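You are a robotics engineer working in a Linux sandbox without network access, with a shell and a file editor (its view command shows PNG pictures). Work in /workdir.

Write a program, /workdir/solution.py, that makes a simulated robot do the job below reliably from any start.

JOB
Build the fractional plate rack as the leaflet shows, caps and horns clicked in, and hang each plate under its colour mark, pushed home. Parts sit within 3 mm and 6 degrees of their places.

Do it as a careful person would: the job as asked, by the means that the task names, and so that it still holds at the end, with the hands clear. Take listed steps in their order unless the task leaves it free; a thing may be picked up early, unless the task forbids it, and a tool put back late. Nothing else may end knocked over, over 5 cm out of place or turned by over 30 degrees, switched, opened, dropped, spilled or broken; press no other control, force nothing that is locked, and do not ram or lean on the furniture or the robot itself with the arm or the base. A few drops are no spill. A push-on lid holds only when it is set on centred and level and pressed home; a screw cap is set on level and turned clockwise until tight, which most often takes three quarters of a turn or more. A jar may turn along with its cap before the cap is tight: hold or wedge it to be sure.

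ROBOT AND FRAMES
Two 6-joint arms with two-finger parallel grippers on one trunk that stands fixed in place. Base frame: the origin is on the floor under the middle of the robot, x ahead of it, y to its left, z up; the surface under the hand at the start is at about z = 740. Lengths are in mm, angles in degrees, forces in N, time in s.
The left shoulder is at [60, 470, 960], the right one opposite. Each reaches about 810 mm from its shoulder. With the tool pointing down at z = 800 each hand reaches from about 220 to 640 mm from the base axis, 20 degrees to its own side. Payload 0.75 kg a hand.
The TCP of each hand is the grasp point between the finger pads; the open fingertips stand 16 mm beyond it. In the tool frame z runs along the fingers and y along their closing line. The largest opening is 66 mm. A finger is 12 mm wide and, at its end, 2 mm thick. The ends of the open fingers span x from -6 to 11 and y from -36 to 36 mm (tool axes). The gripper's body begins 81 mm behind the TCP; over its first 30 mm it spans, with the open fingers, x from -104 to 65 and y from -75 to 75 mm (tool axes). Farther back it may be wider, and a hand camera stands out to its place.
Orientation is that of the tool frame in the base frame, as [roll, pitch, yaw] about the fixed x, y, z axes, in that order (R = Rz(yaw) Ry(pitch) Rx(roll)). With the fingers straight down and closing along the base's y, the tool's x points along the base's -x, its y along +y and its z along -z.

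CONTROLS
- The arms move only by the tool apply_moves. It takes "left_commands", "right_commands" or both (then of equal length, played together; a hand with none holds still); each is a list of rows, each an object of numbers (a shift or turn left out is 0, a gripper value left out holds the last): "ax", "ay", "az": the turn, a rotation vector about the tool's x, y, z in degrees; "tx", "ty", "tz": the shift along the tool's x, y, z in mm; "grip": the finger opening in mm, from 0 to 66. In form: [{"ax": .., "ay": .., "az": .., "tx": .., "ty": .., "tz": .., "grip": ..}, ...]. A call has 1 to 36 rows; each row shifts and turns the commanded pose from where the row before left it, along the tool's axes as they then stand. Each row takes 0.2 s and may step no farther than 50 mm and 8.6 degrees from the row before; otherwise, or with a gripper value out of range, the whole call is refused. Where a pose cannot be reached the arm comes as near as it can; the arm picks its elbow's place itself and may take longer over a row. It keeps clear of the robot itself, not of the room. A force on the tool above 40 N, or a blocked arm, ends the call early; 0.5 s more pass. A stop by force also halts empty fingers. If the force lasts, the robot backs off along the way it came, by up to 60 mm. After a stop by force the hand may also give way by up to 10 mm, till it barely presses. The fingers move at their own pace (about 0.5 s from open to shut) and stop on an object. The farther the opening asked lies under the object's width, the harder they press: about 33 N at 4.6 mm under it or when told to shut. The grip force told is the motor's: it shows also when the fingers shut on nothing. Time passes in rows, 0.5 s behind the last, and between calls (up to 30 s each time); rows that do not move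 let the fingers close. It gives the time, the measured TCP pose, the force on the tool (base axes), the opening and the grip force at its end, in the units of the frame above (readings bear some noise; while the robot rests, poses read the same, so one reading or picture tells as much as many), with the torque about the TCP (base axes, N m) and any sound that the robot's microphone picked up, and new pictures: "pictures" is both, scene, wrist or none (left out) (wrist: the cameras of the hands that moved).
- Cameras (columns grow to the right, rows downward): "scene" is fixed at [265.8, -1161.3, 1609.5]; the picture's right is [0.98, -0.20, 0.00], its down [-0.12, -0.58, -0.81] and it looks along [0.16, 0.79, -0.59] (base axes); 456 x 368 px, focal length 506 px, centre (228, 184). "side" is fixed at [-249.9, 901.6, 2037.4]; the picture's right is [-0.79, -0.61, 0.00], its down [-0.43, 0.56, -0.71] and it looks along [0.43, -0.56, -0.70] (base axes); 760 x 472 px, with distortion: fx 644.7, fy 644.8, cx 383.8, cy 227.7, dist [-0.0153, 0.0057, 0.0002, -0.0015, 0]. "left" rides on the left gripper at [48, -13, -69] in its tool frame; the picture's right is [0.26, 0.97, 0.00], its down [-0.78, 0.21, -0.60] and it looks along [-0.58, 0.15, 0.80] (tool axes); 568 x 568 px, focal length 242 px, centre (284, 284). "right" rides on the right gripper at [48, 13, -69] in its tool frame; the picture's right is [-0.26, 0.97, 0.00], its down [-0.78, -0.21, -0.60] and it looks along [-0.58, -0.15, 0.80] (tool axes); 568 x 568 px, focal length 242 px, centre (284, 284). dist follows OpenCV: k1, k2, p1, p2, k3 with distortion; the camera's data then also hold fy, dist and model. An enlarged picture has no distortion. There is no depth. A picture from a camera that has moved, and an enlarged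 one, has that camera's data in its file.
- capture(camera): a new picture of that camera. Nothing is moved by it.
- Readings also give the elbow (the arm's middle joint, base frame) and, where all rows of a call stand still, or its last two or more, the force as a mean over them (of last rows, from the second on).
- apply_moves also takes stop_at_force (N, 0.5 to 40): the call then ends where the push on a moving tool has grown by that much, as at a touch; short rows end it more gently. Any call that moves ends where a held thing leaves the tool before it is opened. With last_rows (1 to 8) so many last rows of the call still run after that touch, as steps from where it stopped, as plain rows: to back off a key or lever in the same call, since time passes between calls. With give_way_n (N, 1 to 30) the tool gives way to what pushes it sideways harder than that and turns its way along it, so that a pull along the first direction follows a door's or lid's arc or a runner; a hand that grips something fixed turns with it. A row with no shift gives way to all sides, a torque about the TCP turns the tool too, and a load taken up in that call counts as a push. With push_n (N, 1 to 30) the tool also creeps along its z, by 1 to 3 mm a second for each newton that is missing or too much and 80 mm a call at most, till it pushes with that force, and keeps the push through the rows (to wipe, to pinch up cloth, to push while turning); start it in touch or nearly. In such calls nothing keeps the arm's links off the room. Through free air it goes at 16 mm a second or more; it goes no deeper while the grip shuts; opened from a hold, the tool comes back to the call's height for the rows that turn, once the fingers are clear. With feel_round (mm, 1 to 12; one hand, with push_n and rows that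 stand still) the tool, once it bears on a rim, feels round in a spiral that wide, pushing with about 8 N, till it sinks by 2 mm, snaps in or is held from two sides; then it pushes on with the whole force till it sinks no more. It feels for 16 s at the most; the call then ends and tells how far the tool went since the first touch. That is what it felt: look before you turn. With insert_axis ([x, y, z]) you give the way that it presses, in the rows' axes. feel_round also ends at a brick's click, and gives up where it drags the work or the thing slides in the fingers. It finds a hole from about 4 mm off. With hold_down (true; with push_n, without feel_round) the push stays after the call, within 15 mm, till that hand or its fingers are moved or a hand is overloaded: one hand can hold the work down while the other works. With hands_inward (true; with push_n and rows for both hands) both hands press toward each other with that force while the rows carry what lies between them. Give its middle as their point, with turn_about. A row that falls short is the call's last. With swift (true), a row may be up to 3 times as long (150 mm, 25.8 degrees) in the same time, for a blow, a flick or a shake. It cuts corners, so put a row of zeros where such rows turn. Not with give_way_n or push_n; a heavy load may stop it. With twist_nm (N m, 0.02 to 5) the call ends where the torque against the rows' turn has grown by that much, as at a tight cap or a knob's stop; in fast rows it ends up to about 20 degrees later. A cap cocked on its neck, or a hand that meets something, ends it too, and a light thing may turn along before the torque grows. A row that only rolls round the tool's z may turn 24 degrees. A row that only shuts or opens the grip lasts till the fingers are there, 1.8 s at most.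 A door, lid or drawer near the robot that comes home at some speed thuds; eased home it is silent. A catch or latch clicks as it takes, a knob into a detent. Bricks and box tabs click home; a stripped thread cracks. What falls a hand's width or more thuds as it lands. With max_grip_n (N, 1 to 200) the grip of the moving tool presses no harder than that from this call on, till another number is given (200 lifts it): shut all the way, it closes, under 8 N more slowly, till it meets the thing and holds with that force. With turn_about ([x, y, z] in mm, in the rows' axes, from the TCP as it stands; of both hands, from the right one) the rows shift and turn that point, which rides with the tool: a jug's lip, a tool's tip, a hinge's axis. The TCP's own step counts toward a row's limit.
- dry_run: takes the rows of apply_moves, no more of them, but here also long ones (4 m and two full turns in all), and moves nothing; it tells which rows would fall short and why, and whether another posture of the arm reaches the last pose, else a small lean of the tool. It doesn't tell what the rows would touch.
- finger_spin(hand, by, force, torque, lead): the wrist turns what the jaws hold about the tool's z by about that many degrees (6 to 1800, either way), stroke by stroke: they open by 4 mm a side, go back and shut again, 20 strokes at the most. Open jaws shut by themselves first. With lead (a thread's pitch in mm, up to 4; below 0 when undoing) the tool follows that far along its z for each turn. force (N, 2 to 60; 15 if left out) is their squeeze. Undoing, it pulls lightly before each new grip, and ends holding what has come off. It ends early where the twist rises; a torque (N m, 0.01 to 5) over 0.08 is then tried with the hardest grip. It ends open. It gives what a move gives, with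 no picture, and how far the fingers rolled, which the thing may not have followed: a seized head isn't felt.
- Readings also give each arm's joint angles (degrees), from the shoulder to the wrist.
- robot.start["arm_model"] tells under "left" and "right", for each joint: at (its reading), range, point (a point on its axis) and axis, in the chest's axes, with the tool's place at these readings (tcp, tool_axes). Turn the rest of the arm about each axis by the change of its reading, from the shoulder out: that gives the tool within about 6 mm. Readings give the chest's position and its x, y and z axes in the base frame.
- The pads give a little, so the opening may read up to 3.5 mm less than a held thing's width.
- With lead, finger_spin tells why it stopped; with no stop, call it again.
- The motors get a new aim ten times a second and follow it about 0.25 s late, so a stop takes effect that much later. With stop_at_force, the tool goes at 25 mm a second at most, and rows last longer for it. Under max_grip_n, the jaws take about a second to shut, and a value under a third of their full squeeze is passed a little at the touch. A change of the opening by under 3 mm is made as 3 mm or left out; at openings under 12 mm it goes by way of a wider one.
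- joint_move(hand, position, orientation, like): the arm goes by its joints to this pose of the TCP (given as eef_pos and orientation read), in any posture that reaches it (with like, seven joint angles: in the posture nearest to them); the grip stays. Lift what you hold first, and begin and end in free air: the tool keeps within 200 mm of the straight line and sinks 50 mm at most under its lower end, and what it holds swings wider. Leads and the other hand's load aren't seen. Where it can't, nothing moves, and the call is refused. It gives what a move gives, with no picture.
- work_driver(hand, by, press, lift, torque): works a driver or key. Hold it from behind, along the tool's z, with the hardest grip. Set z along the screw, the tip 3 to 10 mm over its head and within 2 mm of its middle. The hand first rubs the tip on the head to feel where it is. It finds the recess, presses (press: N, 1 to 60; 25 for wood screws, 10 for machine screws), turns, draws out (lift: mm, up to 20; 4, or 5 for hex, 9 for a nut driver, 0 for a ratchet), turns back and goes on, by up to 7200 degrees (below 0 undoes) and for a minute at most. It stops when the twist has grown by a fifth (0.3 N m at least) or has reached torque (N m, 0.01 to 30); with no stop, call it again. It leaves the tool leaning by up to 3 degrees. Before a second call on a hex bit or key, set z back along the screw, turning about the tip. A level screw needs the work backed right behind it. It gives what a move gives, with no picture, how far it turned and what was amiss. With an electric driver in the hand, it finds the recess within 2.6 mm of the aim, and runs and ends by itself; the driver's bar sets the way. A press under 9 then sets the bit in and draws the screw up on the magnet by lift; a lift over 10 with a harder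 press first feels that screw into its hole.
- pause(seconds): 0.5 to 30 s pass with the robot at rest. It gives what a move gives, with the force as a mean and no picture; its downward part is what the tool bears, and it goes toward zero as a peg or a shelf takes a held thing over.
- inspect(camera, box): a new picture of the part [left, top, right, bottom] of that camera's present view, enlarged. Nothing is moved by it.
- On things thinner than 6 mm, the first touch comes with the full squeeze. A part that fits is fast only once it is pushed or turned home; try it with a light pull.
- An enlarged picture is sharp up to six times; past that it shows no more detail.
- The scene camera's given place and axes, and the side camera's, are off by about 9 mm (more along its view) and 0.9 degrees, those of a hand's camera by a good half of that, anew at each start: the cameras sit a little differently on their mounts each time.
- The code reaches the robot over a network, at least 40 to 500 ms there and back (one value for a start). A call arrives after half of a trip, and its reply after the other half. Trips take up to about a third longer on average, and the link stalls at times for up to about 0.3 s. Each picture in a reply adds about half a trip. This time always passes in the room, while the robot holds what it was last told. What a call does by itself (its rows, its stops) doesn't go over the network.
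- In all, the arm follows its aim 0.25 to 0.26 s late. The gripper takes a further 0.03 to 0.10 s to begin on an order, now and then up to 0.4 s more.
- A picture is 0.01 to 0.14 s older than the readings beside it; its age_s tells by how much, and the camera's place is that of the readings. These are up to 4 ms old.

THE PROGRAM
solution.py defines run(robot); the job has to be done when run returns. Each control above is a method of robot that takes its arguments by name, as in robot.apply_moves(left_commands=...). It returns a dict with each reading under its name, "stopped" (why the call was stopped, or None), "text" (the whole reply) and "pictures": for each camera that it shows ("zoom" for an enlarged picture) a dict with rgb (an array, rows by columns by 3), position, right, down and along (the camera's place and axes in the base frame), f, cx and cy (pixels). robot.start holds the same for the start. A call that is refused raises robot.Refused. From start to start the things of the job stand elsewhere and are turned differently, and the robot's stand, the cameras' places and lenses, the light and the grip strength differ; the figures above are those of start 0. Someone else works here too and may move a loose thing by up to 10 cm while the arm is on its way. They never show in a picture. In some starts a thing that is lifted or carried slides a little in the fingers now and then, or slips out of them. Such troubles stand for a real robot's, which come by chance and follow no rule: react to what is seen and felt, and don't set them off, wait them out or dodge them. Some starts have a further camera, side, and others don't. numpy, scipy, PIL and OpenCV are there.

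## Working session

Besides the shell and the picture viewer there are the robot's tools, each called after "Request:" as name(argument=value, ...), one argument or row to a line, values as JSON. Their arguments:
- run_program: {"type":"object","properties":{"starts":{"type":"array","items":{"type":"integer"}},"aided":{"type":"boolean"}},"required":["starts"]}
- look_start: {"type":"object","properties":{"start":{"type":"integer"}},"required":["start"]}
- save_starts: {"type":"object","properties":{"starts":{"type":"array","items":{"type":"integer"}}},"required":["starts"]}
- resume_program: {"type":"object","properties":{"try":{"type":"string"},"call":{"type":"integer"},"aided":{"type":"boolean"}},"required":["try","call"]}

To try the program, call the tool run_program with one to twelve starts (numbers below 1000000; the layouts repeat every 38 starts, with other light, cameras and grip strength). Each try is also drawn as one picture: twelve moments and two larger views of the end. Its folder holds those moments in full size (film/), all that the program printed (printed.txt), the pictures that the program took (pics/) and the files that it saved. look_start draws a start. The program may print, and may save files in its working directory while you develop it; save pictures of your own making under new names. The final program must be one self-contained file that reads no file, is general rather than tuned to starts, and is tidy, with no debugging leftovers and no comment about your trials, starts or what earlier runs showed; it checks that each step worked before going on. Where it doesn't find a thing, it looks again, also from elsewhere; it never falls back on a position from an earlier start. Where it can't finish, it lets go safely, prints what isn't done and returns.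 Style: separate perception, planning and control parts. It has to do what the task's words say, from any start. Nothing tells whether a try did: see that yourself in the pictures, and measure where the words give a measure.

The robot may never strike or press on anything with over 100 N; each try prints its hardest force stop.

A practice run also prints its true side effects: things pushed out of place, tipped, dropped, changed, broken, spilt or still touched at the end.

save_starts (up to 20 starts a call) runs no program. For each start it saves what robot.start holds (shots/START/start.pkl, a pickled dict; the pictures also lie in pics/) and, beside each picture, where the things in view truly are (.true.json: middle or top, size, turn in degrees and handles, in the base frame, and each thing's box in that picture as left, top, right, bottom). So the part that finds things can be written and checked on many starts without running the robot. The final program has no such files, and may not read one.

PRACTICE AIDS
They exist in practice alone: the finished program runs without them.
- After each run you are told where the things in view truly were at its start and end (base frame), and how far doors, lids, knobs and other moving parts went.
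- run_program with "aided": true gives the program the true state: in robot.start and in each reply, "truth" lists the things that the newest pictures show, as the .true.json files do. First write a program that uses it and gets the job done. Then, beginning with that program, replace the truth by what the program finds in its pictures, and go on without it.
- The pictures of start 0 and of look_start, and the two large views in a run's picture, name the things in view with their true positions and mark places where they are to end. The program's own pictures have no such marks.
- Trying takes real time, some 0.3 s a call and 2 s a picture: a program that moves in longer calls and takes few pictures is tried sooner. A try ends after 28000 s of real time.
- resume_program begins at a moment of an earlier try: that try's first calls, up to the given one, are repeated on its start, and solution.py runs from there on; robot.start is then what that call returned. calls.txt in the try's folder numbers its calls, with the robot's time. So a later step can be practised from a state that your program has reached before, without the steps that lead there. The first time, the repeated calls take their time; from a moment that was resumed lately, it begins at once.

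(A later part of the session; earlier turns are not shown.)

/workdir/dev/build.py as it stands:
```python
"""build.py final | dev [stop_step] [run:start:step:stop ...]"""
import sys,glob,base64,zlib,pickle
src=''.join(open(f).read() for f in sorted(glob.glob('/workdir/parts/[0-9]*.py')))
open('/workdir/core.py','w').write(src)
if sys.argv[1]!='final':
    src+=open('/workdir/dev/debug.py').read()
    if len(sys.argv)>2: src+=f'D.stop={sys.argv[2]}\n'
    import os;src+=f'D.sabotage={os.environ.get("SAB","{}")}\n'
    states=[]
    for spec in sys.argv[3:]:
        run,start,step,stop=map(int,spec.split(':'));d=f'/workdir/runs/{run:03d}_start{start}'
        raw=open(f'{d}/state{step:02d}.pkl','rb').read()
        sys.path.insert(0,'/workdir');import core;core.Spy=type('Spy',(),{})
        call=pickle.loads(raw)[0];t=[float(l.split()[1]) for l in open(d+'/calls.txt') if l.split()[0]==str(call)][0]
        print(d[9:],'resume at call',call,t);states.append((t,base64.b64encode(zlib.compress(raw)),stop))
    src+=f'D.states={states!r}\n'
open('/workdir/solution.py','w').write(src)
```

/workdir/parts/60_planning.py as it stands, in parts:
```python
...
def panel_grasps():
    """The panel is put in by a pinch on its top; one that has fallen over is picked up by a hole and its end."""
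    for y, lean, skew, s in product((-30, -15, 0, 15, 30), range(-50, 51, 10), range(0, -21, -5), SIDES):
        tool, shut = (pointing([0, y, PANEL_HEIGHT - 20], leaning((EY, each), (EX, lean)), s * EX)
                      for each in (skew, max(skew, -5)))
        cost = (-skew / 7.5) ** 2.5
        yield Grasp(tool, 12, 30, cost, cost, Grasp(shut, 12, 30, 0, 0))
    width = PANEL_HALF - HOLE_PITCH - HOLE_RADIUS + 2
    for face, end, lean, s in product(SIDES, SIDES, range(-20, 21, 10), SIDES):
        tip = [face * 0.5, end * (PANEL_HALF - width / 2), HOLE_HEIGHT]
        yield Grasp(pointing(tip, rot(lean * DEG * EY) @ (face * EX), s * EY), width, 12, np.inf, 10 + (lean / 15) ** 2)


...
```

```bash
cd /workdir; dev/lg 34 20 70 4 | head -70; for s in 9 6 14; do grep -E "^the|grasp (panel|cap)|out of reach|stopped in" runs/034_start$s/log.txt | cut -c1-170; done
```

```text
20 meas cap q0.88/226 d[-0.1 0.8 -0.4 -0.2 -0.4 -17.2] at [-91.1 -268.1 10.6] r[-0.6 0.2 132.6] err [-0.1 -1.2 0.1] yaw -137.0 tilt 0 
20 search cap True
20 search for cap [([154, -326, 7], -161.0, 0), ([-91, -267, 7], -137.0, 0)]
22 meas cap q0.84/158 d[1. -4.1 0.1 -0.2 0. -10.8] at [153.8 -325.7 11.1] r[-0.1 0.2 109.] err [-0.2 0.2 0.6] yaw -161.0 tilt 0 
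22 search cap True
22 === STEP 0 the panel
22 grasp panel 14.2 right w50.5 q[25 58 53 -17 38 34] z[0.5 0. -0.9]
23 r move 384 err [-1.9 -0.2 -6.9 0. 1.2 -0.2] F[-10.4 -4.5 2.8] g66.1
24 meas panel q0.60/195 d[-3.6 -3.3 -0.7 0.1 0.4 0.5] at [128.5 31.2 4.7] r[-2.2 69.7 3.3] err [-3.7 -2.8 -1.] yaw -87.0 tilt 20 
25 r move 35 err [-0.9 0. -2.2 -0. 0.1 -0.1] F[-13.5 -6.2 3.8] g66.1
26 meas panel q0.61/199 d[-0.3 -0.1 -0.4 0. -0.2 -0.1] at [128.2 31.1 4.4] r[-2.1 69.6 3.2] err [-4. -3. -1.2] yaw -87.0 tilt 20 
27 r move 13 err [-0.5 0.4 -1.1 0. 0.1 0.2] F[-15.1 -6.3 4.5] g66.1
28 r grip 0 -> 47.8 32.7N
29 r move 45 err [0.1 -0.3 -3.8 -0.2 0.4 0.1] F[17.5 9.2 -8.6] g47.8
30 r move 315 err [-1. -1.6 -1.6 -0.6 -0.2 -0.2] F[3. 1.8 -6.6] g47.8
31 meas panel q0.85/154 d[1.3 2.5 -0.5 0.9 -0.5 0.9] at [-145.2 74.2 196.3] r[-49.8 63. 41.1] err [0.1 -2.2 -0.5] yaw -31.0 tilt 17 
31 grasp panel 20.2 left w50.5 q[-71 18 93 15 71 40] z[0.3 0.1 -1.]
32 l move 222 err [0.9 1.3 -3.4 0.9 -0.4 0.1] F[-2.1 10.4 -2.3] g66.1
33 meas panel q0.85/196 d[-1.2 2.6 1.1 -0.4 0.4 -0.6] at [-146. 78.4 199.3] r[-49.6 63.4 40.6] err [-0.2 0.7 0.3] yaw -30.0 tilt 18 
34 l move 33 err [1. -0.5 0.1 -0. -0.2 -0.1] F[0. -1.8 2.7] g66.1
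35 meas panel q0.80/197 d[-1.2 2.9 0.9 -0.4 0.7 -0.5] at [-145.6 78.7 200.] r[-49.5 63.7 40.9] err [0.2 1.2 -0.] yaw -30.0 tilt 18 
36 l move 11 err [-1.1 -0.3 1.2 -0.3 -0.2 -0.1] F[0.5 -1.5 4.] g66.1
37 l grip 0 -> 47.8 32.9N
38 r grip 58.5 -> 58.9 0.1N
39 r move 53 err [-0.4 0.5 1.3 0.2 -0.2 0.1] F[4.1 1.4 -2.2] g58.9
40 r move 401 err [-3.7 0.8 -0.1 0.9 -0.6 -0.] F[5. 0.6 1.6] g58.9
41 l move 172 err [0.5 0.2 -2.7 0.4 0.4 0.1] F[3.2 -9.9 -4.7] g47.8
42 meas panel q0.75/230 d[5. -1.1 0.1 1.3 4.6 2.5] at [-133.9 144. 167.3] r[30.2 19.2 -3.8] err [5.9 1.8 -0.2] yaw -100.0 tilt 74 
42 grasp panel 2.0 right w12 q[39 26 84 58 60 -68] z[-0.2 0.8 -0.6]
43 r move 378 err [-0.4 -0.8 -5.9 -0.8 0.1 0.1] F[-7.6 -5.9 -1.6] g29.9
44 meas panel q0.79/230 d[-5.5 -1.9 0.4 0.1 -1.8 -1.1] at [-140.2 141.3 167.1] r[30.6 17.2 -4.4] err [-2.1 -1.3 1.] yaw -100.0 tilt 74 
45 r move 35 err [1.6 -0.6 -0.4 -0.2 -0.1 0.] F[10. 6.1 -0.8] g29.9
46 meas panel q0.74/500 d[-1.4 -0.1 0. -0.4 -3.9 -2.1] at [-136.1 143.7 166.6] r[30.3 14.8 -4.9] err [-0. 0.2 1.1] yaw -100.0 tilt 74 
47 r move 35 err [0.1 -0.1 -0.7 -0. 0.1 0.2] F[-5.7 -7.4 0.5] g29.9
48 r grip 0 -> 11.6 32.7N
49 l grip 58.5 -> 58.9 0.1N
50 l move 53 err [-0.5 0.3 0.7 -0.3 -0.2 0.1] F[2.8 -7.4 -2.8] g58.9
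50 carry 0.1 right w12 q[34 38 76 20 54 -64] z[-0. 0.3 -0.9]
51 l move 327 err [-1.4 -0.4 -0.3 -0.6 0.1 -0.2] F[7.2 -0.9 3.3] g58.9
52 r move 151 err [-1.5 -1. -2.9 0.1 0.5 -0.] F[-12.4 -7.7 0.3] g11.6
53 l move 499 err [-0.6 0.1 -6.2 1. -0. 0.1] F[-1.2 6.7 0.2] g65.8
55 meas panel q0.79/505 d[-0. 0.1 -1.7 0.4 -4.3 0.4] at [-1.7 -0.2 126.] r[0.3 0.7 0.2] err [-1.1 -0.4 -0.] yaw -90.0 tilt 89 
56 r move 2 err [0.7 0.8 -0.8 -0.1 -0.1 0.] F[2.7 3.1 1.1] g11.6
57 r touch 12 err [-0.3 1.9 -1.1 -0. -0.1 -0.2] F[14.7 10.3 0.3] g11.6
58 r touch 3 err [-2.4 1.7 0.9 -0.1 -0.3 0.2] F[-11.5 -7.3 -0.2] g11.6
59 r touch 21 err [-0.8 0.7 -0.2 0. -0.2 0.1] F[-4.4 -2.4 0.5] g11.6
61 meas panel q0.82/517 d[-0. -0.2 -0.1 0.3 -0.1 0.] at [-1.1 -0.5 88.8] r[0.2 -0.1 0.3] err [-1.2 0.3 -0.2] yaw -90.0 tilt 90 
62 r touch 76 err [-0.3 1.8 2.6 0. -0.2 0.2] F[0.9 0.6 1.1] g11.6
63 r grip 20.0 -> 19.7 0.2N
64 r move 68 err [-1.3 -0.9 -2.6 -0.4 0.2 -0.] F[-0.3 1.1 -4.7] g19.7
66 guesses 187@0.5,11 186@0.3,13 185@0.1,14 -5@-0.7,36 -22@-1.5,54
66 meas panel q0.80/632 d[0.5 0.1 -0.5 0.1 0.1 0.] at [0.5 0.1 11.5] r[0.1 0.1 0.] err [-0.4 0.1 -0.5] yaw -90.0 tilt 90 
66 === STEP 1 the left cap
66 grasp cap 5.0 right w30.2 q[-4 25 146 125 32 12] z[0.5 0.4 -0.8] q[42 53 52 38 50 115] z[-0. 0.6 -0.8]
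67 r move 318 err [1.9 2.2 2.9 0.9 -0.4 -0.3] F[-4.6 -0.3 4.8] g48.7
68 meas cap q0.85/72 d[-0.6 1.4 0.2 0. 0.4 -0.1] at [-91.7 -266.8 10.8] r[-0.1 0.3 132.5] err [-0.7 0.2 0.3] yaw -137.0 tilt 0 
69 r move 40 err [0.7 1. -0.2 0.3 -0.1 -0.2] F[-5. -1.7 4.6] g48.7
70 meas cap q0.91/89 d[0.1 -0.1 -0.2 -0.1 0.6 -0.2] at [-91.6 -266.8 10.6] r[0.6 0.7 132.4] err [-0.6 0.1 0.1] yaw -137.0 tilt 0 
[22 4s]  grasp panel 8.7 right w12 q[ 23  61  40  27  59 -76] z[ 0.2  0.5 -0.8] q[ 29  34  87  35  45 -82] z[ 0.1  0.5 -0.9]
[53 69s]  grasp cap 2.7 right w30.2 q[-29  43  93   9  79   3] z[-0.4  0.4 -0.8] q[ 43  53  51  28  51 121] z[ 0.1  0.6 -0.8]
[81 116s]  grasp cap 0.1 right w30.2 q[ 14  23 123   0  35  16] z[ 0. -0. -1.] q[ 24  29  86   0  65 -66] z[ 0.  0. -1.]
[22 7s]  grasp panel 6.7 right w12 q[ 34  66  29  18  60 -61] z[ 0.2  0.5 -0.9] q[ 39  44  69  24  46 -66] z[ 0.1  0.5 -0.9]
[44 60s]  grasp cap 0.1 right w30.2 q[ -3  41  87  -3  52 -21] z[ 0. -0. -1.] q[ 57  45  80  -3  55 -65] z[ 0.  0. -1.]
[65 106s]  grasp cap 0.4 left w30.2 q[-62  54  63   1  49  -1] z[ 0.1 -0.2 -1. ] q[-32  37  75 -15  62  65] z[-0.  -0.3 -1. ]
[90 146s]  grasp cap 6.4 right w30.2 q[ 22  68  38   4  50 153] z[ 0.4  0.2 -0.9] q[26 29 92 25 47 98] z[ 0.1  0.4 -0.9]
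[22 6s]  grasp panel 5.0 left w12 q[-34  61  38 -19  55  59] z[ 0.2 -0.5 -0.9] q[-39  42  73 -25  43  64] z[ 0.1 -0.5 -0.9]
[52 91s]  grasp cap 2.1 right w30.2 q[28 65 43 -8 49 26] z[ 0.4  0.1 -0.9] q[ 45  42  89  36  47 -93] z[-0.2  0.4 -0.9]
[71 140s]  grasp cap 0.4 left w30.2 q[-63  54  62   4  47  -6] z[ 0.1 -0.2 -1. ] q[-29  31  84 -13  57  67] z[ 0.  -0.3 -1. ]
[95 188s]  grasp cap 4.6 right w30.2 q[ 14  66  43 -28  55  77] z[ 0.4 -0.3 -0.9] q[ 27  37  78  35  60 -76] z[-0.1  0.5 -0.9]
```

```bash
cd /workdir && sed -i 's/width = PANEL_HALF - HOLE_PITCH - HOLE_RADIUS + 2/width = PANEL_HALF - HOLE_PITCH - HOLE_RADIUS + 0.5/' parts/60_planning.py && SAB="dict(panel=.5,cap=.5,horn=.6,bumper=.6,orange=.5,teal=.5,white=.7)" ./py dev/build.py dev 19
```

```text
(no output)
```

Request:
run_program(
  starts=[0,2,10,3],
  aided=true,
)

```text
start 0: the program ran to its end; ended at 732 s after 375 calls; force stops 0; side effects: pr horn2 on the floor; picture: runs/035_start0/film.png
truly, at the start (base frame, mm): plywood back panel middle [595.0, -120.0, 796.0], turned -90.0 degrees; rubber bumper middle [415.0, -512.0, 779.0], turned -90.0 degrees; orange eighth-kilo plate middle [415.0, 143.0, 788.0], turned -90.0 degrees; orange eighth-kilo plate middle [487.0, 143.0, 788.0], turned -90.0 degrees; orange eighth-kilo plate middle [451.0, 263.0, 788.0], turned -90.0 degrees; orange eighth-kilo plate middle [523.0, 263.0, 788.0], turned -90.0 degrees; rubber bumper middle [451.0, -512.0, 779.0], turned -90.0 degrees; teal quarter-kilo plate middle [451.0, 142.0, 792.0], turned -90.0 degrees; teal quarter-kilo plate middle [559.0, 142.0, 792.0], turned -90.0 degrees; teal quarter-kilo plate middle [415.0, 262.0, 792.0], turned -90.0 degrees; teal quarter-kilo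 plate middle [559.0, 262.0, 792.0], turned -90.0 degrees; rubber bumper middle [487.0, -512.0, 779.0], turned -90.0 degrees; white half-kilo plate middle [523.0, 142.0, 796.0], turned -90.0 degrees; white half-kilo plate middle [487.0, 262.0, 796.0], turned -90.0 degrees; channel cap middle [454.0, -352.0, 747.0], turned -42.0 degrees; channel cap middle [667.0, -331.0, 747.0], turned -62.0 degrees
truly, at the end (base frame, mm): plywood back panel middle [490.0, -121.0, 802.0], turned -90.0 degrees; rubber bumper middle [415.0, -512.0, 779.0], turned -90.0 degrees; orange eighth-kilo plate middle [415.0, 143.0, 788.0], turned -90.0 degrees; orange eighth-kilo plate middle [487.0, 143.0, 788.0], turned -90.0 degrees; orange eighth-kilo plate middle [451.0, 263.0, 788.0], turned -90.0 degrees; orange eighth-kilo plate middle [523.0, 263.0, 788.0], turned -90.0 degrees; rubber bumper middle [451.0, -512.0, 779.0], turned -90.0 degrees; teal quarter-kilo plate middle [451.0, 142.0, 792.0], turned -90.0 degrees; teal quarter-kilo plate middle [559.0, 142.0, 792.0], turned -90.0 degrees; teal quarter-kilo plate middle [415.0, 262.0, 792.0], turned -90.0 degrees; teal quarter-kilo plate middle [559.0, 262.0, 792.0], turned -90.0 degrees; rubber bumper middle [487.0, -512.0, 779.0], turned -90.0 degrees; white half-kilo plate middle [523.0, 142.0, 796.0], turned -90.0 degrees; white half-kilo plate middle [487.0, 262.0, 796.0], turned -90.0 degrees; channel cap middle [490.0, 47.0, 850.0], turned -90.0 degrees; channel cap middle [490.0, -287.0, 850.0], turned -90.0 degrees

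start 2: the program ran to its end; ended at 1062 s after 578 calls; force stops 4, the hardest at 40 N; side effects: none; picture: runs/035_start2/film.png
truly, at the start (base frame, mm): plywood back panel middle [595.0, -20.0, 796.0], turned -90.0 degrees; rubber bumper middle [415.0, -412.0, 779.0], turned -90.0 degrees; orange eighth-kilo plate middle [415.0, 243.0, 788.0], turned -90.0 degrees; orange eighth-kilo plate middle [487.0, 243.0, 788.0], turned -90.0 degrees; orange eighth-kilo plate middle [451.0, 363.0, 788.0], turned -90.0 degrees; orange eighth-kilo plate middle [523.0, 363.0, 788.0], turned -90.0 degrees; rubber bumper middle [451.0, -412.0, 779.0], turned -90.0 degrees; teal quarter-kilo plate middle [451.0, 242.0, 792.0], turned -90.0 degrees; teal quarter-kilo plate middle [559.0, 242.0, 792.0], turned -90.0 degrees; teal quarter-kilo plate middle [415.0, 362.0, 792.0], turned -90.0 degrees; teal quarter-kilo plate middle [559.0, 362.0, 792.0], turned -90.0 degrees; rubber bumper middle [487.0, -411.0, 779.0], turned -90.0 degrees; white half-kilo plate middle [523.0, 242.0, 796.0], turned -90.0 degrees; white half-kilo plate middle [487.0, 362.0, 796.0], turned -90.0 degrees; channel cap middle [327.0, -202.0, 747.0], turned 48.0 degrees; channel cap middle [484.0, -283.0, 747.0], turned 16.0 degrees
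truly, at the end (base frame, mm): plywood back panel middle [490.0, -20.0, 802.0], turned -90.0 degrees; rubber bumper middle [480.0, 63.0, 786.0], turned -93.0 degrees; orange eighth-kilo plate middle [415.0, 243.0, 788.0], turned -90.0 degrees; orange eighth-kilo plate middle [487.0, 243.0, 788.0], turned -90.0 degrees; orange eighth-kilo plate middle [451.0, 363.0, 788.0], turned -90.0 degrees; orange eighth-kilo plate middle [523.0, 363.0, 788.0], turned -90.0 degrees; rubber bumper middle [417.0, -414.0, 774.0], turned -80.0 degrees; teal quarter-kilo plate middle [451.0, 242.0, 792.0], turned -90.0 degrees; teal quarter-kilo plate middle [559.0, 242.0, 792.0], turned -90.0 degrees; teal quarter-kilo plate middle [415.0, 362.0, 792.0], turned -90.0 degrees; teal quarter-kilo plate middle [559.0, 362.0, 792.0], turned -90.0 degrees; rubber bumper middle [487.0, -411.0, 779.0], turned -90.0 degrees; white half-kilo plate middle [523.0, 242.0, 796.0], turned -90.0 degrees; white half-kilo plate middle [487.0, 362.0, 796.0], turned -90.0 degrees; channel cap middle [490.0, 147.0, 850.0], turned 90.0 degrees; channel cap middle [490.0, -187.0, 850.0], turned 90.0 degrees

start 10: the program ran to its end; ended at 1397 s after 847 calls; force stops 0; side effects: none; picture: runs/035_start10/film.png
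truly, at the start (base frame, mm): plywood back panel middle [595.0, 30.0, 796.0], turned -90.0 degrees; rubber bumper middle [415.0, -362.0, 779.0], turned -90.0 degrees; orange eighth-kilo plate middle [415.0, 293.0, 788.0], turned -90.0 degrees; orange eighth-kilo plate middle [487.0, 293.0, 788.0], turned -90.0 degrees; orange eighth-kilo plate middle [451.0, 413.0, 788.0], turned -90.0 degrees; orange eighth-kilo plate middle [523.0, 413.0, 788.0], turned -90.0 degrees; rubber bumper middle [451.0, -362.0, 779.0], turned -90.0 degrees; teal quarter-kilo plate middle [451.0, 292.0, 792.0], turned -90.0 degrees; teal quarter-kilo plate middle [559.0, 292.0, 792.0], turned -90.0 degrees; teal quarter-kilo plate middle [415.0, 412.0, 792.0], turned -90.0 degrees; teal quarter-kilo plate middle [559.0, 412.0, 792.0], turned -90.0 degrees; rubber bumper middle [487.0, -361.0, 779.0], turned -90.0 degrees; white half-kilo plate middle [523.0, 292.0, 796.0], turned -90.0 degrees; white half-kilo plate middle [487.0, 412.0, 796.0], turned -90.0 degrees; channel cap middle [325.0, -221.0, 747.0], turned 142.0 degrees; channel cap middle [429.0, -254.0, 747.0], turned -170.0 degrees
truly, at the end (base frame, mm): plywood back panel middle [494.0, 29.0, 802.0], turned -89.0 degrees; rubber bumper middle [481.0, 140.0, 807.0], turned -88.0 degrees; orange eighth-kilo plate middle [476.0, 140.0, 806.0], turned -87.0 degrees; orange eighth-kilo plate middle [472.0, 140.0, 806.0], turned 91.0 degrees; orange eighth-kilo plate middle [468.0, 140.0, 806.0], turned -89.0 degrees; orange eighth-kilo plate middle [464.0, 140.0, 806.0], turned -89.0 degrees; rubber bumper middle [484.0, 28.0, 807.0], turned -88.0 degrees; teal quarter-kilo plate middle [243.0, -452.0, 743.0], turned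 -161.0 degrees; teal quarter-kilo plate middle [471.0, 28.0, 806.0], turned -89.0 degrees; teal quarter-kilo plate middle [465.0, 28.0, 806.0], turned 93.0 degrees; teal quarter-kilo plate middle [477.0, 28.0, 806.0], turned -89.0 degrees; rubber bumper middle [480.0, -84.0, 807.0], turned 91.0 degrees; white half-kilo plate middle [373.0, 313.0, 762.0], turned -58.0 degrees; white half-kilo plate middle [489.0, 412.0, 796.0], turned -90.0 degrees; channel cap middle [498.0, -138.0, 850.0], turned -88.0 degrees; channel cap middle [490.0, 196.0, 850.0], turned -88.0 degrees
CRASH TypeError("unsupported operand type(s) for +: 'NoneType' and 'float'") 847

start 3: the program ran to its end; ended at 596 s after 365 calls; force stops 1, the hardest at 58 N; side effects: pr horn2 on the floor; picture: runs/035_start3/film.png
truly, at the start (base frame, mm): plywood back panel middle [595.0, -70.0, 796.0], turned -90.0 degrees; rubber bumper middle [415.0, -462.0, 779.0], turned -90.0 degrees; orange eighth-kilo plate middle [415.0, 193.0, 788.0], turned -90.0 degrees; orange eighth-kilo plate middle [487.0, 193.0, 788.0], turned -90.0 degrees; orange eighth-kilo plate middle [451.0, 313.0, 788.0], turned -90.0 degrees; orange eighth-kilo plate middle [523.0, 313.0, 788.0], turned -90.0 degrees; rubber bumper middle [451.0, -462.0, 779.0], turned -90.0 degrees; teal quarter-kilo plate middle [451.0, 192.0, 792.0], turned -90.0 degrees; teal quarter-kilo plate middle [559.0, 192.0, 792.0], turned -90.0 degrees; teal quarter-kilo plate middle [415.0, 312.0, 792.0], turned -90.0 degrees; teal quarter-kilo plate middle [559.0, 312.0, 792.0], turned -90.0 degrees; rubber bumper middle [487.0, -462.0, 779.0], turned -90.0 degrees; white half-kilo plate middle [523.0, 192.0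, 796.0], turned -90.0 degrees; white half-kilo plate middle [487.0, 312.0, 796.0], turned -90.0 degrees; channel cap middle [244.0, -345.0, 747.0], turned -81.0 degrees; channel cap middle [353.0, -195.0, 747.0], turned -163.0 degrees
truly, at the end (base frame, mm): plywood back panel middle [490.0, -69.0, 802.0], turned -90.0 degrees; rubber bumper middle [415.0, -462.0, 779.0], turned -90.0 degrees; orange eighth-kilo plate middle [415.0, 193.0, 788.0], turned -90.0 degrees; orange eighth-kilo plate middle [487.0, 193.0, 788.0], turned -90.0 degrees; orange eighth-kilo plate middle [451.0, 313.0, 788.0], turned -90.0 degrees; orange eighth-kilo plate middle [523.0, 313.0, 788.0], turned -90.0 degrees; rubber bumper middle [451.0, -462.0, 779.0], turned -90.0 degrees; teal quarter-kilo plate middle [451.0, 192.0, 792.0], turned -90.0 degrees; teal quarter-kilo plate middle [559.0, 192.0, 792.0], turned -90.0 degrees; teal quarter-kilo plate middle [415.0, 312.0, 792.0], turned -90.0 degrees; teal quarter-kilo plate middle [559.0, 312.0, 792.0], turned -90.0 degrees; rubber bumper middle [487.0, -462.0, 779.0], turned -90.0 degrees; white half-kilo plate middle [523.0, 192.0, 796.0], turned -90.0 degrees; white half-kilo plate middle [487.0, 312.0, 796.0], turned -90.0 degrees; channel cap middle [490.0, -237.0, 850.0], turned 90.0 degrees; channel cap middle [490.0, 97.0, 850.0], turned -91.0 degrees
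```

```bash
cd /workdir; for s in 0 2 10 3; do echo "--- $s"; grep -E "^(the|orange|teal|white|Stopped)|###|STEP|search [a-z]+ (True|False)|held thing|stopped in" runs/035_start$s/log.txt | sed -E 's/ +/ /g; s/; the commanded pose is now the measured one//; s/^\[([0-9]+) [0-9]+s\]/\1/' | cut -c1-110 | grep -v "search cap True" | tr '\n' '|' | cut -c1-5200; echo; done
```

```text
--- 0
14 search panel True|22 === STEP 0 the panel|29 TEXT stopped in row 5 (right hand): the held thing left the tool|the panel: the panel has slipped from the fingers|58 === STEP 1 the left cap|85 === STEP 2 the right cap|110 === STEP 3 the horn under the white mark|116 ### DROP horn row 1 of 5|the horn under the white mark: the right arm has met something|127 search horn True|the horn under the white mark: the right arm has met something|139 search horn True|the horn under the white mark: the right arm has met something|149 search horn True|178 === STEP 4 the horn under the orange mark|the horn under the orange mark: the horn is no longer where it was|198 search horn True|the horn under the orange mark: the horn is no longer where it was|209 search horn True|the horn under the orange mark: the right arm has met something|the horn under the orange mark: the right arm has met something|252 === STEP 5 the horn under the teal mark|the horn under the teal mark: the horn is no longer where it was|271 search horn True|the horn under the teal mark: the horn is no longer where it was|290 search horn True|the horn under the teal mark: the horn is no longer where it was|309 search horn True|the horn under the teal mark: the horn is out of reach|325 search horn True|the horn under the teal mark: the horn is out of reach|341 search horn True|the horn under the teal mark: the horn is out of reach|357 search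 horn True|the horn under the teal mark: the horn is out of reach|373 search horn True|the horn under the teal mark: the horn is out of reach|Stopped: the horn under the teal mark could not be put in.|

--- 2
14 search panel True|22 === STEP 0 the panel|28 ### DROP panel row 2 of 5|the panel: the panel has slipped from the fingers|44 TEXT stopped in row 5 (right hand): the force on the tool passed its limit at 40 N (the readings are from a|the panel: the right arm has met something|48 TEXT stopped in row 4 (right hand): the force on the tool passed its limit at 40 N (the readings are from a|the panel: the right arm has met something|52 TEXT stopped in row 4 (right hand): the force on the tool passed its limit at 40 N (the readings are from a|the panel: the right arm has met something|56 TEXT stopped in row 4 (right hand): the force on the tool passed its limit at 40 N (the readings are from a|the panel: the right arm has met something|the panel: the panel has slid in the fingers|81 === STEP 1 the left cap|87 ### DROP cap row 2 of 5|the left cap: the cap has slipped from the fingers|143 === STEP 2 the right cap|150 ### DROP cap row 4 of 5|the right cap: the cap has slipped from the fingers|186 === STEP 3 the horn under the white mark|192 ### DROP horn row 4 of 5|the horn under the white mark: the horn has slipped from the fingers|233 === STEP 4 the horn under the orange mark|240 ### DROP horn row 1 of 5|the horn under the orange mark: the right arm has met something|the horn under the orange mark: the right arm has met something|the horn under the orange mark: the right arm has met something|275 search horn True|319 === STEP 5 the horn under the teal mark|the horn under the teal mark: the horn is no longer where it was|338 search horn True|the horn under the teal mark: the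 horn is no longer where it was|349 search horn True|355 ### DROP horn row 3 of 5|the horn under the teal mark: the horn has slipped from the fingers|396 === STEP 6 the bumper under the orange mark|404 ### DROP bumper row 2 of 6|the bumper under the orange mark: the right arm has met something|the bumper under the orange mark: the bumper has caught on the horn|the bumper under the orange mark: the bumper has caught on the horn|the bumper under the orange mark: the bumper has caught on the horn|the bumper under the orange mark: the bumper is not to be seen in its place|505 search bumper False|521 search bumper True|the bumper under the orange mark: the bumper has caught on the horn|the bumper under the orange mark: the bumper has caught on the horn|the bumper under the orange mark: the bumper has caught on the horn|Stopped: the bumper under the orange mark could not be put in.|

--- 10
14 search panel True|22 === STEP 0 the panel|29 ### DROP panel row 3 of 6|the panel: the left arm has met something|38 search panel True|the panel: the panel has caught on a post|76 === STEP 1 the left cap|the left cap: the cap is no longer where it was|130 === STEP 2 the right cap|136 ### DROP cap row 2 of 5|the right cap: the cap has slipped from the fingers|171 === STEP 3 the horn under the white mark|204 === STEP 4 the horn under the orange mark|248 === STEP 5 the horn under the teal mark|the horn under the teal mark: the fingers did not close on the horn|304 === STEP 6 the bumper under the orange mark|342 === STEP 7 the bumper under the teal mark|380 === STEP 8 the bumper under the white mark|388 ### DROP bumper row 2 of 12|the bumper under the white mark: the right arm has met something|401 search bumper True|the bumper under the white mark: the right arm has met something|the bumper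 under the white mark: the right arm has met something|the bumper under the white mark: the bumper is no longer where it was|428 search bumper True|469 === STEP 9 orange plate 1|475 ### DROP orange row 7 of 8|orange plate 1: the orange has slipped from the fingers|525 === STEP 10 orange plate 2|531 ### DROP orange row 3 of 8|orange plate 2: the left arm has met something|571 === STEP 11 orange plate 3|602 === STEP 12 orange plate 4|633 === STEP 13 teal plate 1|639 ### DROP teal row 6 of 8|teal plate 1: the teal has slipped from the fingers|657 search teal True|688 === STEP 14 teal plate 2|721 === STEP 15 teal plate 3|728 ### DROP teal row 7 of 31|teal plate 3: the left arm has met something|748 search teal False|teal plate 3: the left arm has met something|767 search teal True|teal plate 3: the teal is no longer where it was|821 === STEP 16 teal plate 4|teal plate 4: the teal is out of reach|teal plate 4: the teal is out of reach|teal plate 4: the teal is out of reach|teal plate 4: the teal is out of reach|teal plate 4: the teal is out of reach|teal plate 4: the teal is out of reach|teal plate 4: the teal is out of reach|teal plate 4: the teal is out of reach|835 ### GAVE UP teal plate 4 could not be put in|835 === STEP 17 white plate 1|843 ### DROP white row 3 of 17|white plate 1: the left arm has met something|

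--- 3
14 search panel True|22 === STEP 0 the panel|45 === STEP 1 the left cap|the left cap: the right arm has met something|the left cap: the right arm has met something|the left cap: the right arm has met something|98 === STEP 2 the right cap|104 ### DROP cap row 1 of 5|107 TEXT stopped in row 3 (right hand): the force on the tool passed its limit at 58 N (the readings are from |the right cap: the right arm has met something|137 === STEP 3 the horn under the white mark|166 === STEP 4 the horn under the orange mark|172 ### DROP horn row 1 of 5|the horn under the orange mark: the right arm has met something|the horn under the orange mark: the right arm has met something|231 === STEP 5 the horn under the teal mark|the horn under the teal mark: the horn is no longer where it was|250 search horn False|264 search horn True|the horn under the teal mark: the horn is no longer where it was|283 search horn True|the horn under the teal mark: the horn is out of reach|299 search horn True|the horn under the teal mark: the horn is out of reach|315 search horn True|the horn under the teal mark: the horn is out of reach|331 search horn True|the horn under the teal mark: the horn is out of reach|347 search horn True|the horn under the teal mark: the horn is out of reach|363 search horn True|the horn under the teal mark: the horn is out of reach|Stopped: the horn under the teal mark could not be put in.|
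```

```bash
cd /workdir && ls && wc -l parts/* dev/*.py && ls runs | tail -8 && grep -n -A25 Traceback runs/035_start10/log.txt runs/035_start10/printed.txt | tail -40
```

```text
core.py
dev
parts
parts_v1
parts_v2
parts_v3
parts_v4
pics
py
runs
shots
solution.py
start0
tmp
   267 parts/10_geometry.py
   170 parts/20_models.py
   365 parts/30_perception.py
   183 parts/35_sight.py
   176 parts/40_arm.py
   194 parts/50_control.py
   464 parts/60_planning.py
   222 parts/70_handling.py
   471 parts/80_job.py
    53 dev/ba.py
    51 dev/ba2.py
    17 dev/build.py
    71 dev/cal.py
   153 dev/debug.py
    24 dev/dims.py
     4 dev/ed.py
    17 dev/err.py
    26 dev/err2.py
    31 dev/exp1.py
    21 dev/fing.py
    31 dev/fing2.py
    30 dev/g.py
    22 dev/geo.py
    28 dev/hornfit.py
    31 dev/hornfit2.py
    47 dev/kin.py
    56 dev/lib0.py
    56 dev/model0.py
    15 dev/mont.py
    53 dev/plan.py
    16 dev/plot.py
     8 dev/pm.py
    18 dev/reach.py
    22 dev/stats.py
    65 dev/world2.py
     1 dev/y0.py
  3479 total
034_start14
034_start4
034_start6
034_start9
035_start0
035_start10
035_start2
035_start3
runs/035_start10/log.txt:1157:Traceback (most recent call last):
runs/035_start10/log.txt-1158-  File "solution.py", line 2654, in run
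runs/035_start10/log.txt-1159-    if robot.start['time_s']==0: return _run(spy)
runs/035_start10/log.txt-1160-                                        ~~~~^^^^^
runs/035_start10/log.txt-1161-  File "solution.py", line 2507, in run
runs/035_start10/log.txt-1162-    job.build()
runs/035_start10/log.txt-1163-    ~~~~~~~~~^^
runs/035_start10/log.txt-1164-  File "solution.py", line 2486, in build
runs/035_start10/log.txt-1165-    self.do(step)
runs/035_start10/log.txt-1166-    ~~~~~~~^^^^^^
runs/035_start10/log.txt-1167-  File "solution.py", line 2558, in g
runs/035_start10/log.txt-1168-    r=f(s,*a,**k)
runs/035_start10/log.txt-1169-  File "solution.py", line 2628, in do
runs/035_start10/log.txt-1170-    try: _do(s,step,*a,**k)
runs/035_start10/log.txt-1171-         ~~~^^^^^^^^^^^^^^^
runs/035_start10/log.txt-1172-  File "solution.py", line 2454, in do
runs/035_start10/log.txt-1173-    step.recover()
runs/035_start10/log.txt-1174-    ~~~~~~~~~~~~^^
runs/035_start10/log.txt-1175-  File "solution.py", line 2160, in recover
runs/035_start10/log.txt-1176-    worker.sight.follow_rack()
runs/035_start10/log.txt-1177-    ~~~~~~~~~~~~~~~~~~~~~~~~^^
runs/035_start10/log.txt-1178-  File "solution.py", line 2558, in g
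runs/035_start10/log.txt-1179-    r=f(s,*a,**k)
runs/035_start10/log.txt-1180-  File "solution.py", line 894, in follow_rack
runs/035_start10/log.txt-1181-    views = [self.look(name, unsure=rack) for name in self.arms]
runs/035_start10/log.txt-1182-             ~~~~~~~~~^^^^^^^^^^^^^^^^^^^
```

```bash
cd /workdir && cat parts/70_handling.py
```

```text
# ======================================================================================
# Handling: the two arms at work, guided by the cameras
# ======================================================================================

class Worker:
    """Picks parts up, passes them on, lines them up, puts them down and presses them."""

    HOLD_DOWN, NUDGES, LIGHT_TOUCH = 18.0, (6, 8), 18.0
    LOOKOUTS = ((330, 260), (330, 450), (480, 330), (300, 160))

    def __init__(self, robot):
        self.link = Link(robot)
        self.arms = {side: Arm(self.link, side) for side in SHOULDERS}
        self.arms['left'].twin, self.arms['right'].twin = self.arms['right'], self.arms['left']
        self.sight = Sight(self.link, self.arms)
        self.scene = self.planner = None

    def holder(self, part):
        return next((arm for arm in self.arms.values() if arm.held is part), None)

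    @staticmethod
    def rest_posture(arm, x=330.0, y=450.0):
        return backward(arm.side, pointing([x, y * np.sign(SHOULDERS[arm.side][1]), 1010], leaning((EY, -10)), EY))

    def survey(self):
        """Finds the kit, first from one pair of lookouts and then from others."""
        for lookout in self.LOOKOUTS:
            for arm in self.arms.values():
                arm.follow([arm.q, self.rest_posture(arm, *lookout)], grip=66)
                if arm.eye is arm.mount:
                    self.sight.find_eye(arm)
            if self.sight.find_kit():
                self.scene, self.planner = self.sight.scene, Planner(self.sight.scene, self.arms)
                return
        raise Trouble('the kit is nowhere to be seen')

    def stand_back(self, *lookout):
        """Takes both hands, open, to their rest or to a pair of lookouts; the lower one goes first."""
        for arm in sorted(self.arms.values(), key=lambda arm: arm.tool[2, 3]):
            goal = self.rest_posture(arm, *lookout)
            if abs(goal - arm.q).max() > 3 * DEG:
                self.travel(arm, goal, 66)

    def find(self, part, guesses=()):
        """Looks for a part where it may well be and then all over the table, from one lookout after the other."""
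        for lookout in (None, *self.LOOKOUTS):
            if lookout:
                self.stand_back(*lookout)
            views = self.sight.overview()
            if (guesses and self.sight.locate(part, guesses, list(views.values()), spread(4, 5))
                    or self.sight.search(part, views)):
                return
        raise Trouble(f'the {part.kind} is nowhere to be seen')

    def travel(self, arm, goal, grip=None, onward=()):
        """Goes to a posture by a free route; an empty other hand makes way for that and for the onward poses."""
        other = arm.twin
        corners = self.planner.route(arm, goal, grip, other if other.held else None)
        postures = [q for q in (*sampled(corners, 8 * DEG), *map(arm.calibration.joints, onward)) if q is not None]
        if not other.held and arms_gap(arm, postures, other, other.q) < Planner.ARMS_GAP:
            other.follow(self.planner.route(other, self.rest_posture(other)))
        arm.follow(corners, grip=grip)

    def travel_to(self, arm, tool, grip=None, onward=()):
        goal = arm.calibration.joints(tool)
        if goal is None:
            raise Trouble(f'the {arm.side} arm cannot reach there')
        self.travel(arm, goal, grip, onward)

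    def watch(self, arm, part, where, onward=()):
        """Has the other hand's camera watch a part in some pose; gives that camera's name, or None if it cannot."""
        other, skin = arm.twin, SKINS[part.kind]
        postures = [q for q in (arm.q, *map(arm.calibration.joints, onward)) if q is not None]
        goal = self.planner.lookout(other, apply(where, skin[::len(skin) // 25]), arm, postures,
                                    (330, 390) if part.kind == 'panel' else (240, 300, 360))
        if goal is None:
            return None
        if abs(goal - other.q).max() > DEG or other.opening < 60:
            other.follow(self.planner.route(other, goal, 66, arm), grip=66)
        return other.side

    def views_of(self, part, arm, watcher):
        """A part as the hand's own camera sees it, and enlarged as the watching one does."""
        return [self.sight.look(arm.side)] + ([self.sight.close_up(watcher, part)] if watcher else [])

    def grasp(self, part, plan):
        """Closes a hand on a part, looking at it afresh from two distances before the fingers go round it."""
        arm, grasp, tool = plan.arm, plan.grasp, plan.tools[0]
        relative, opening, part.firm = inverse(part.pose) @ tool, min(grasp.width + APPROACH_PLAY, 66), False
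        self.travel_to(arm, backed(tool, grasp.depth + STANDOFF), opening, [tool])
        for shift, turn, back in ((4, 5, grasp.depth + 2), (1.5, 2, 0)):
            prior = spread([shift, shift, shift if self.holder(part) else 1],
                           [1, 2, turn / 3 if part.kind == 'panel' else turn])
            if not self.sight.locate(part, [part.pose], [self.sight.look(arm.side)], prior):
                arm.line(backed(tool, grasp.depth + STANDOFF))
                raise Missing(f'the {part.kind} is no longer where it was')
            part.pose = most_alike(part.kind, part.pose, tool @ inverse(relative))
            arm.settle(backed(part.pose @ relative, back), tool[:3, 2], 1.6 if back == 0 else 2.5)
        arm.grip(0)
        if not grasp.width - 3.5 < arm.opening < grasp.width + 2.5:
            arm.mishaps.append(arm.tool)
            arm.grip(opening)
            arm.line(backed(arm.tool, grasp.depth + STANDOFF))
            raise Missing(f'the fingers did not close on the {part.kind}')
        shut = grasp.shut or grasp
        part.pose = arm.tool @ inverse(shut.tool) @ grasp.tool @ inverse(arm.tool) @ part.pose
        arm.take(part, shut)

    def pick_up(self, part, plan):
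        self.grasp(part, plan)
        plan.arm.line(shifted(plan.arm.tool, -place_of(part).way_in))

    def measure_load(self, arm, watcher):
        """Finds how the part lies in the hand: about as it lay before, or else swung round the fingertips."""
        part, views = arm.held, self.views_of(arm.held, arm, watcher)
        part.pose, tip = arm.tool @ pinched(part.kind, arm.grasp, arm.hold), apply(arm.tool, TIP)
        prior = spread([2.5, 0.25, 2.5], [2.5, 5, 2], arm.tool[:3, :3])
        swung = [motion(np.r_[0, 0, 0, turn * DEG * arm.tool[:3, 1]], tip) @ part.pose for turn in range(-75, 76, 25)]
        if not (self.sight.locate(part, [part.pose], views, prior, tip)
                or self.sight.locate(part, swung, views, 7 * prior, tip)):
            raise Trouble(f'the {part.kind} is not to be seen in the hand')
        arm.hold = inverse(arm.tool) @ part.pose

    @staticmethod
    def tool_for(arm, goal):
        """The pose of the tool that puts its load at a goal."""
        return most_alike(arm.held.kind, goal, arm.held.pose) @ inverse(arm.hold)

    def line_up(self, arm, watcher, goal, direction, points, tolerance):
        """Brings some points of the load, by sight and along a direction, to where they lie in a goal pose."""
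        planned = arm.hold
        for _ in range(3):
            self.measure_load(arm, watcher)
            if has_slid(arm.held.kind, arm.hold, planned):
                raise Trouble(f'the {arm.held.kind} has slid in the fingers')
            tool, in_hand = self.tool_for(arm, goal), apply(arm.hold, points)
            if arm.miss(tool, direction, in_hand) < 10:
                break
            arm.line(shifted(tool, -arm.RUN_UP * direction))
        arm.settle(tool, direction, tolerance, in_hand)

    def carry(self, plan, place):
        """Carries the load to where its way in begins; gives the camera that watches there."""
        arm, tool = plan.arm, plan.tools[-1]
        self.travel_to(arm, shifted(tool, -place.way_in), onward=[tool])
        return self.watch(arm, arm.held, shifted(place.pose, -place.way_in / 2), [tool])

    def let_go(self, arm):
        arm.release(min(arm.grasp.width + RELEASE_PLAY, 66))
        arm.line(backed(arm.tool, arm.grasp.depth + STANDOFF))

    def hand_over(self, giver, place):
        """Passes the load to the other hand, so that that one can bring it to a Place."""
        part, taker = giver.held, giver.twin
        offer, plan = self.planner.handover(giver, taker, place)
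        taken = inverse(offer @ giver.hold) @ plan.tools[0]
        self.travel_to(giver, offer)
        self.measure_load(giver, None)
        self.grasp(part, plan._replace(tools=[part.pose @ taken]))
        self.let_go(giver)

    def _set_down(self, plan, place):
        arm, part, watcher = plan.arm, plan.arm.held, self.carry(plan, place)
        self.line_up(arm, watcher, shifted(place.pose, -0.3 * place.way_in), -EZ, np.zeros((1, 3)), 1.5)
        arm.line(self.tool_for(arm, place.pose), pace=0.2, touching=True)
        self.let_go(arm)
        part.pose = most_alike(part.kind, place.pose, part.pose)

    def put_down(self, arm, onward):
        """Sets the load on the table, so that it can be taken anew to a Place."""
        place, plan = self.planner.stopover(arm.held, onward, partial(self.planner.placing, arm))
        if place is None:
            raise Trouble(f'the {arm.held.kind} cannot be brought to its place')
        self._set_down(plan, place)

    def put_back(self, arm, origin):
        """Lets go of the load where it came from, or else on a free spot of the table."""
        for place in (Place(origin, -LIFTS[arm.held.kind] * EZ, seat=False), *self.planner.stops(arm.held)):
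            plan = self.planner.placing(arm, place)
            if plan.arm:
                return self._set_down(plan, place)
        raise Trouble(f'the {arm.held.kind} cannot be put down')

    def _touch(self, plan, way_in):
        """Brings shut fingertips along their way in to where a plan has them press; gives where they came from."""
        (arm, tool), direction = plan, unit(way_in)
        start = shifted(tool, -way_in)
        self.travel_to(arm, shifted(start, -15 * direction), 0, [tool])
        self.sight.look(arm.side)
        arm.settle(start, direction, 1.5)
        arm.line(shifted(tool, direction), pace=0.25, touching=True, stop_at_force=self.LIGHT_TOUCH)
        return shifted(start, -15 * direction)

    def press(self, part, seat, tools, way_in):
        """Pushes a part into its seat with shut fingertips, in the best of some poses; gives the arm."""
        plan = self.planner.press(part, seat, tools, way_in)[1]
        if plan is None:
            raise Trouble(f'neither hand can press the {part.kind}')
        arm, start = plan[0], self._touch(plan, way_in)
        arm.push(apply(arm.tool, TIP), unit(way_in), self.NUDGES)
        part.pose = seat
        arm.line(start)
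        return arm

    @contextmanager
    def holding_down(self, busy, spots):
        """Has the other hand press down meanwhile, on the best of some spots given for each of some bodies."""
        plan = min((self.planner.press(body, body.pose, touches(each, -EZ, 70), -15 * EZ, busy)
                    for body, each in spots.items()), key=lambda pair: pair[0])[1]
        if plan is None:
            yield None
            return
        arm, start = plan[0], self._touch(plan, -15 * EZ)
        steady = partial(arm.exert, TIP, -self.HOLD_DOWN * EZ)
        steady()
        try:
            yield steady
        finally:
            arm.exert(TIP, np.zeros(3))
            arm.line(start)
```

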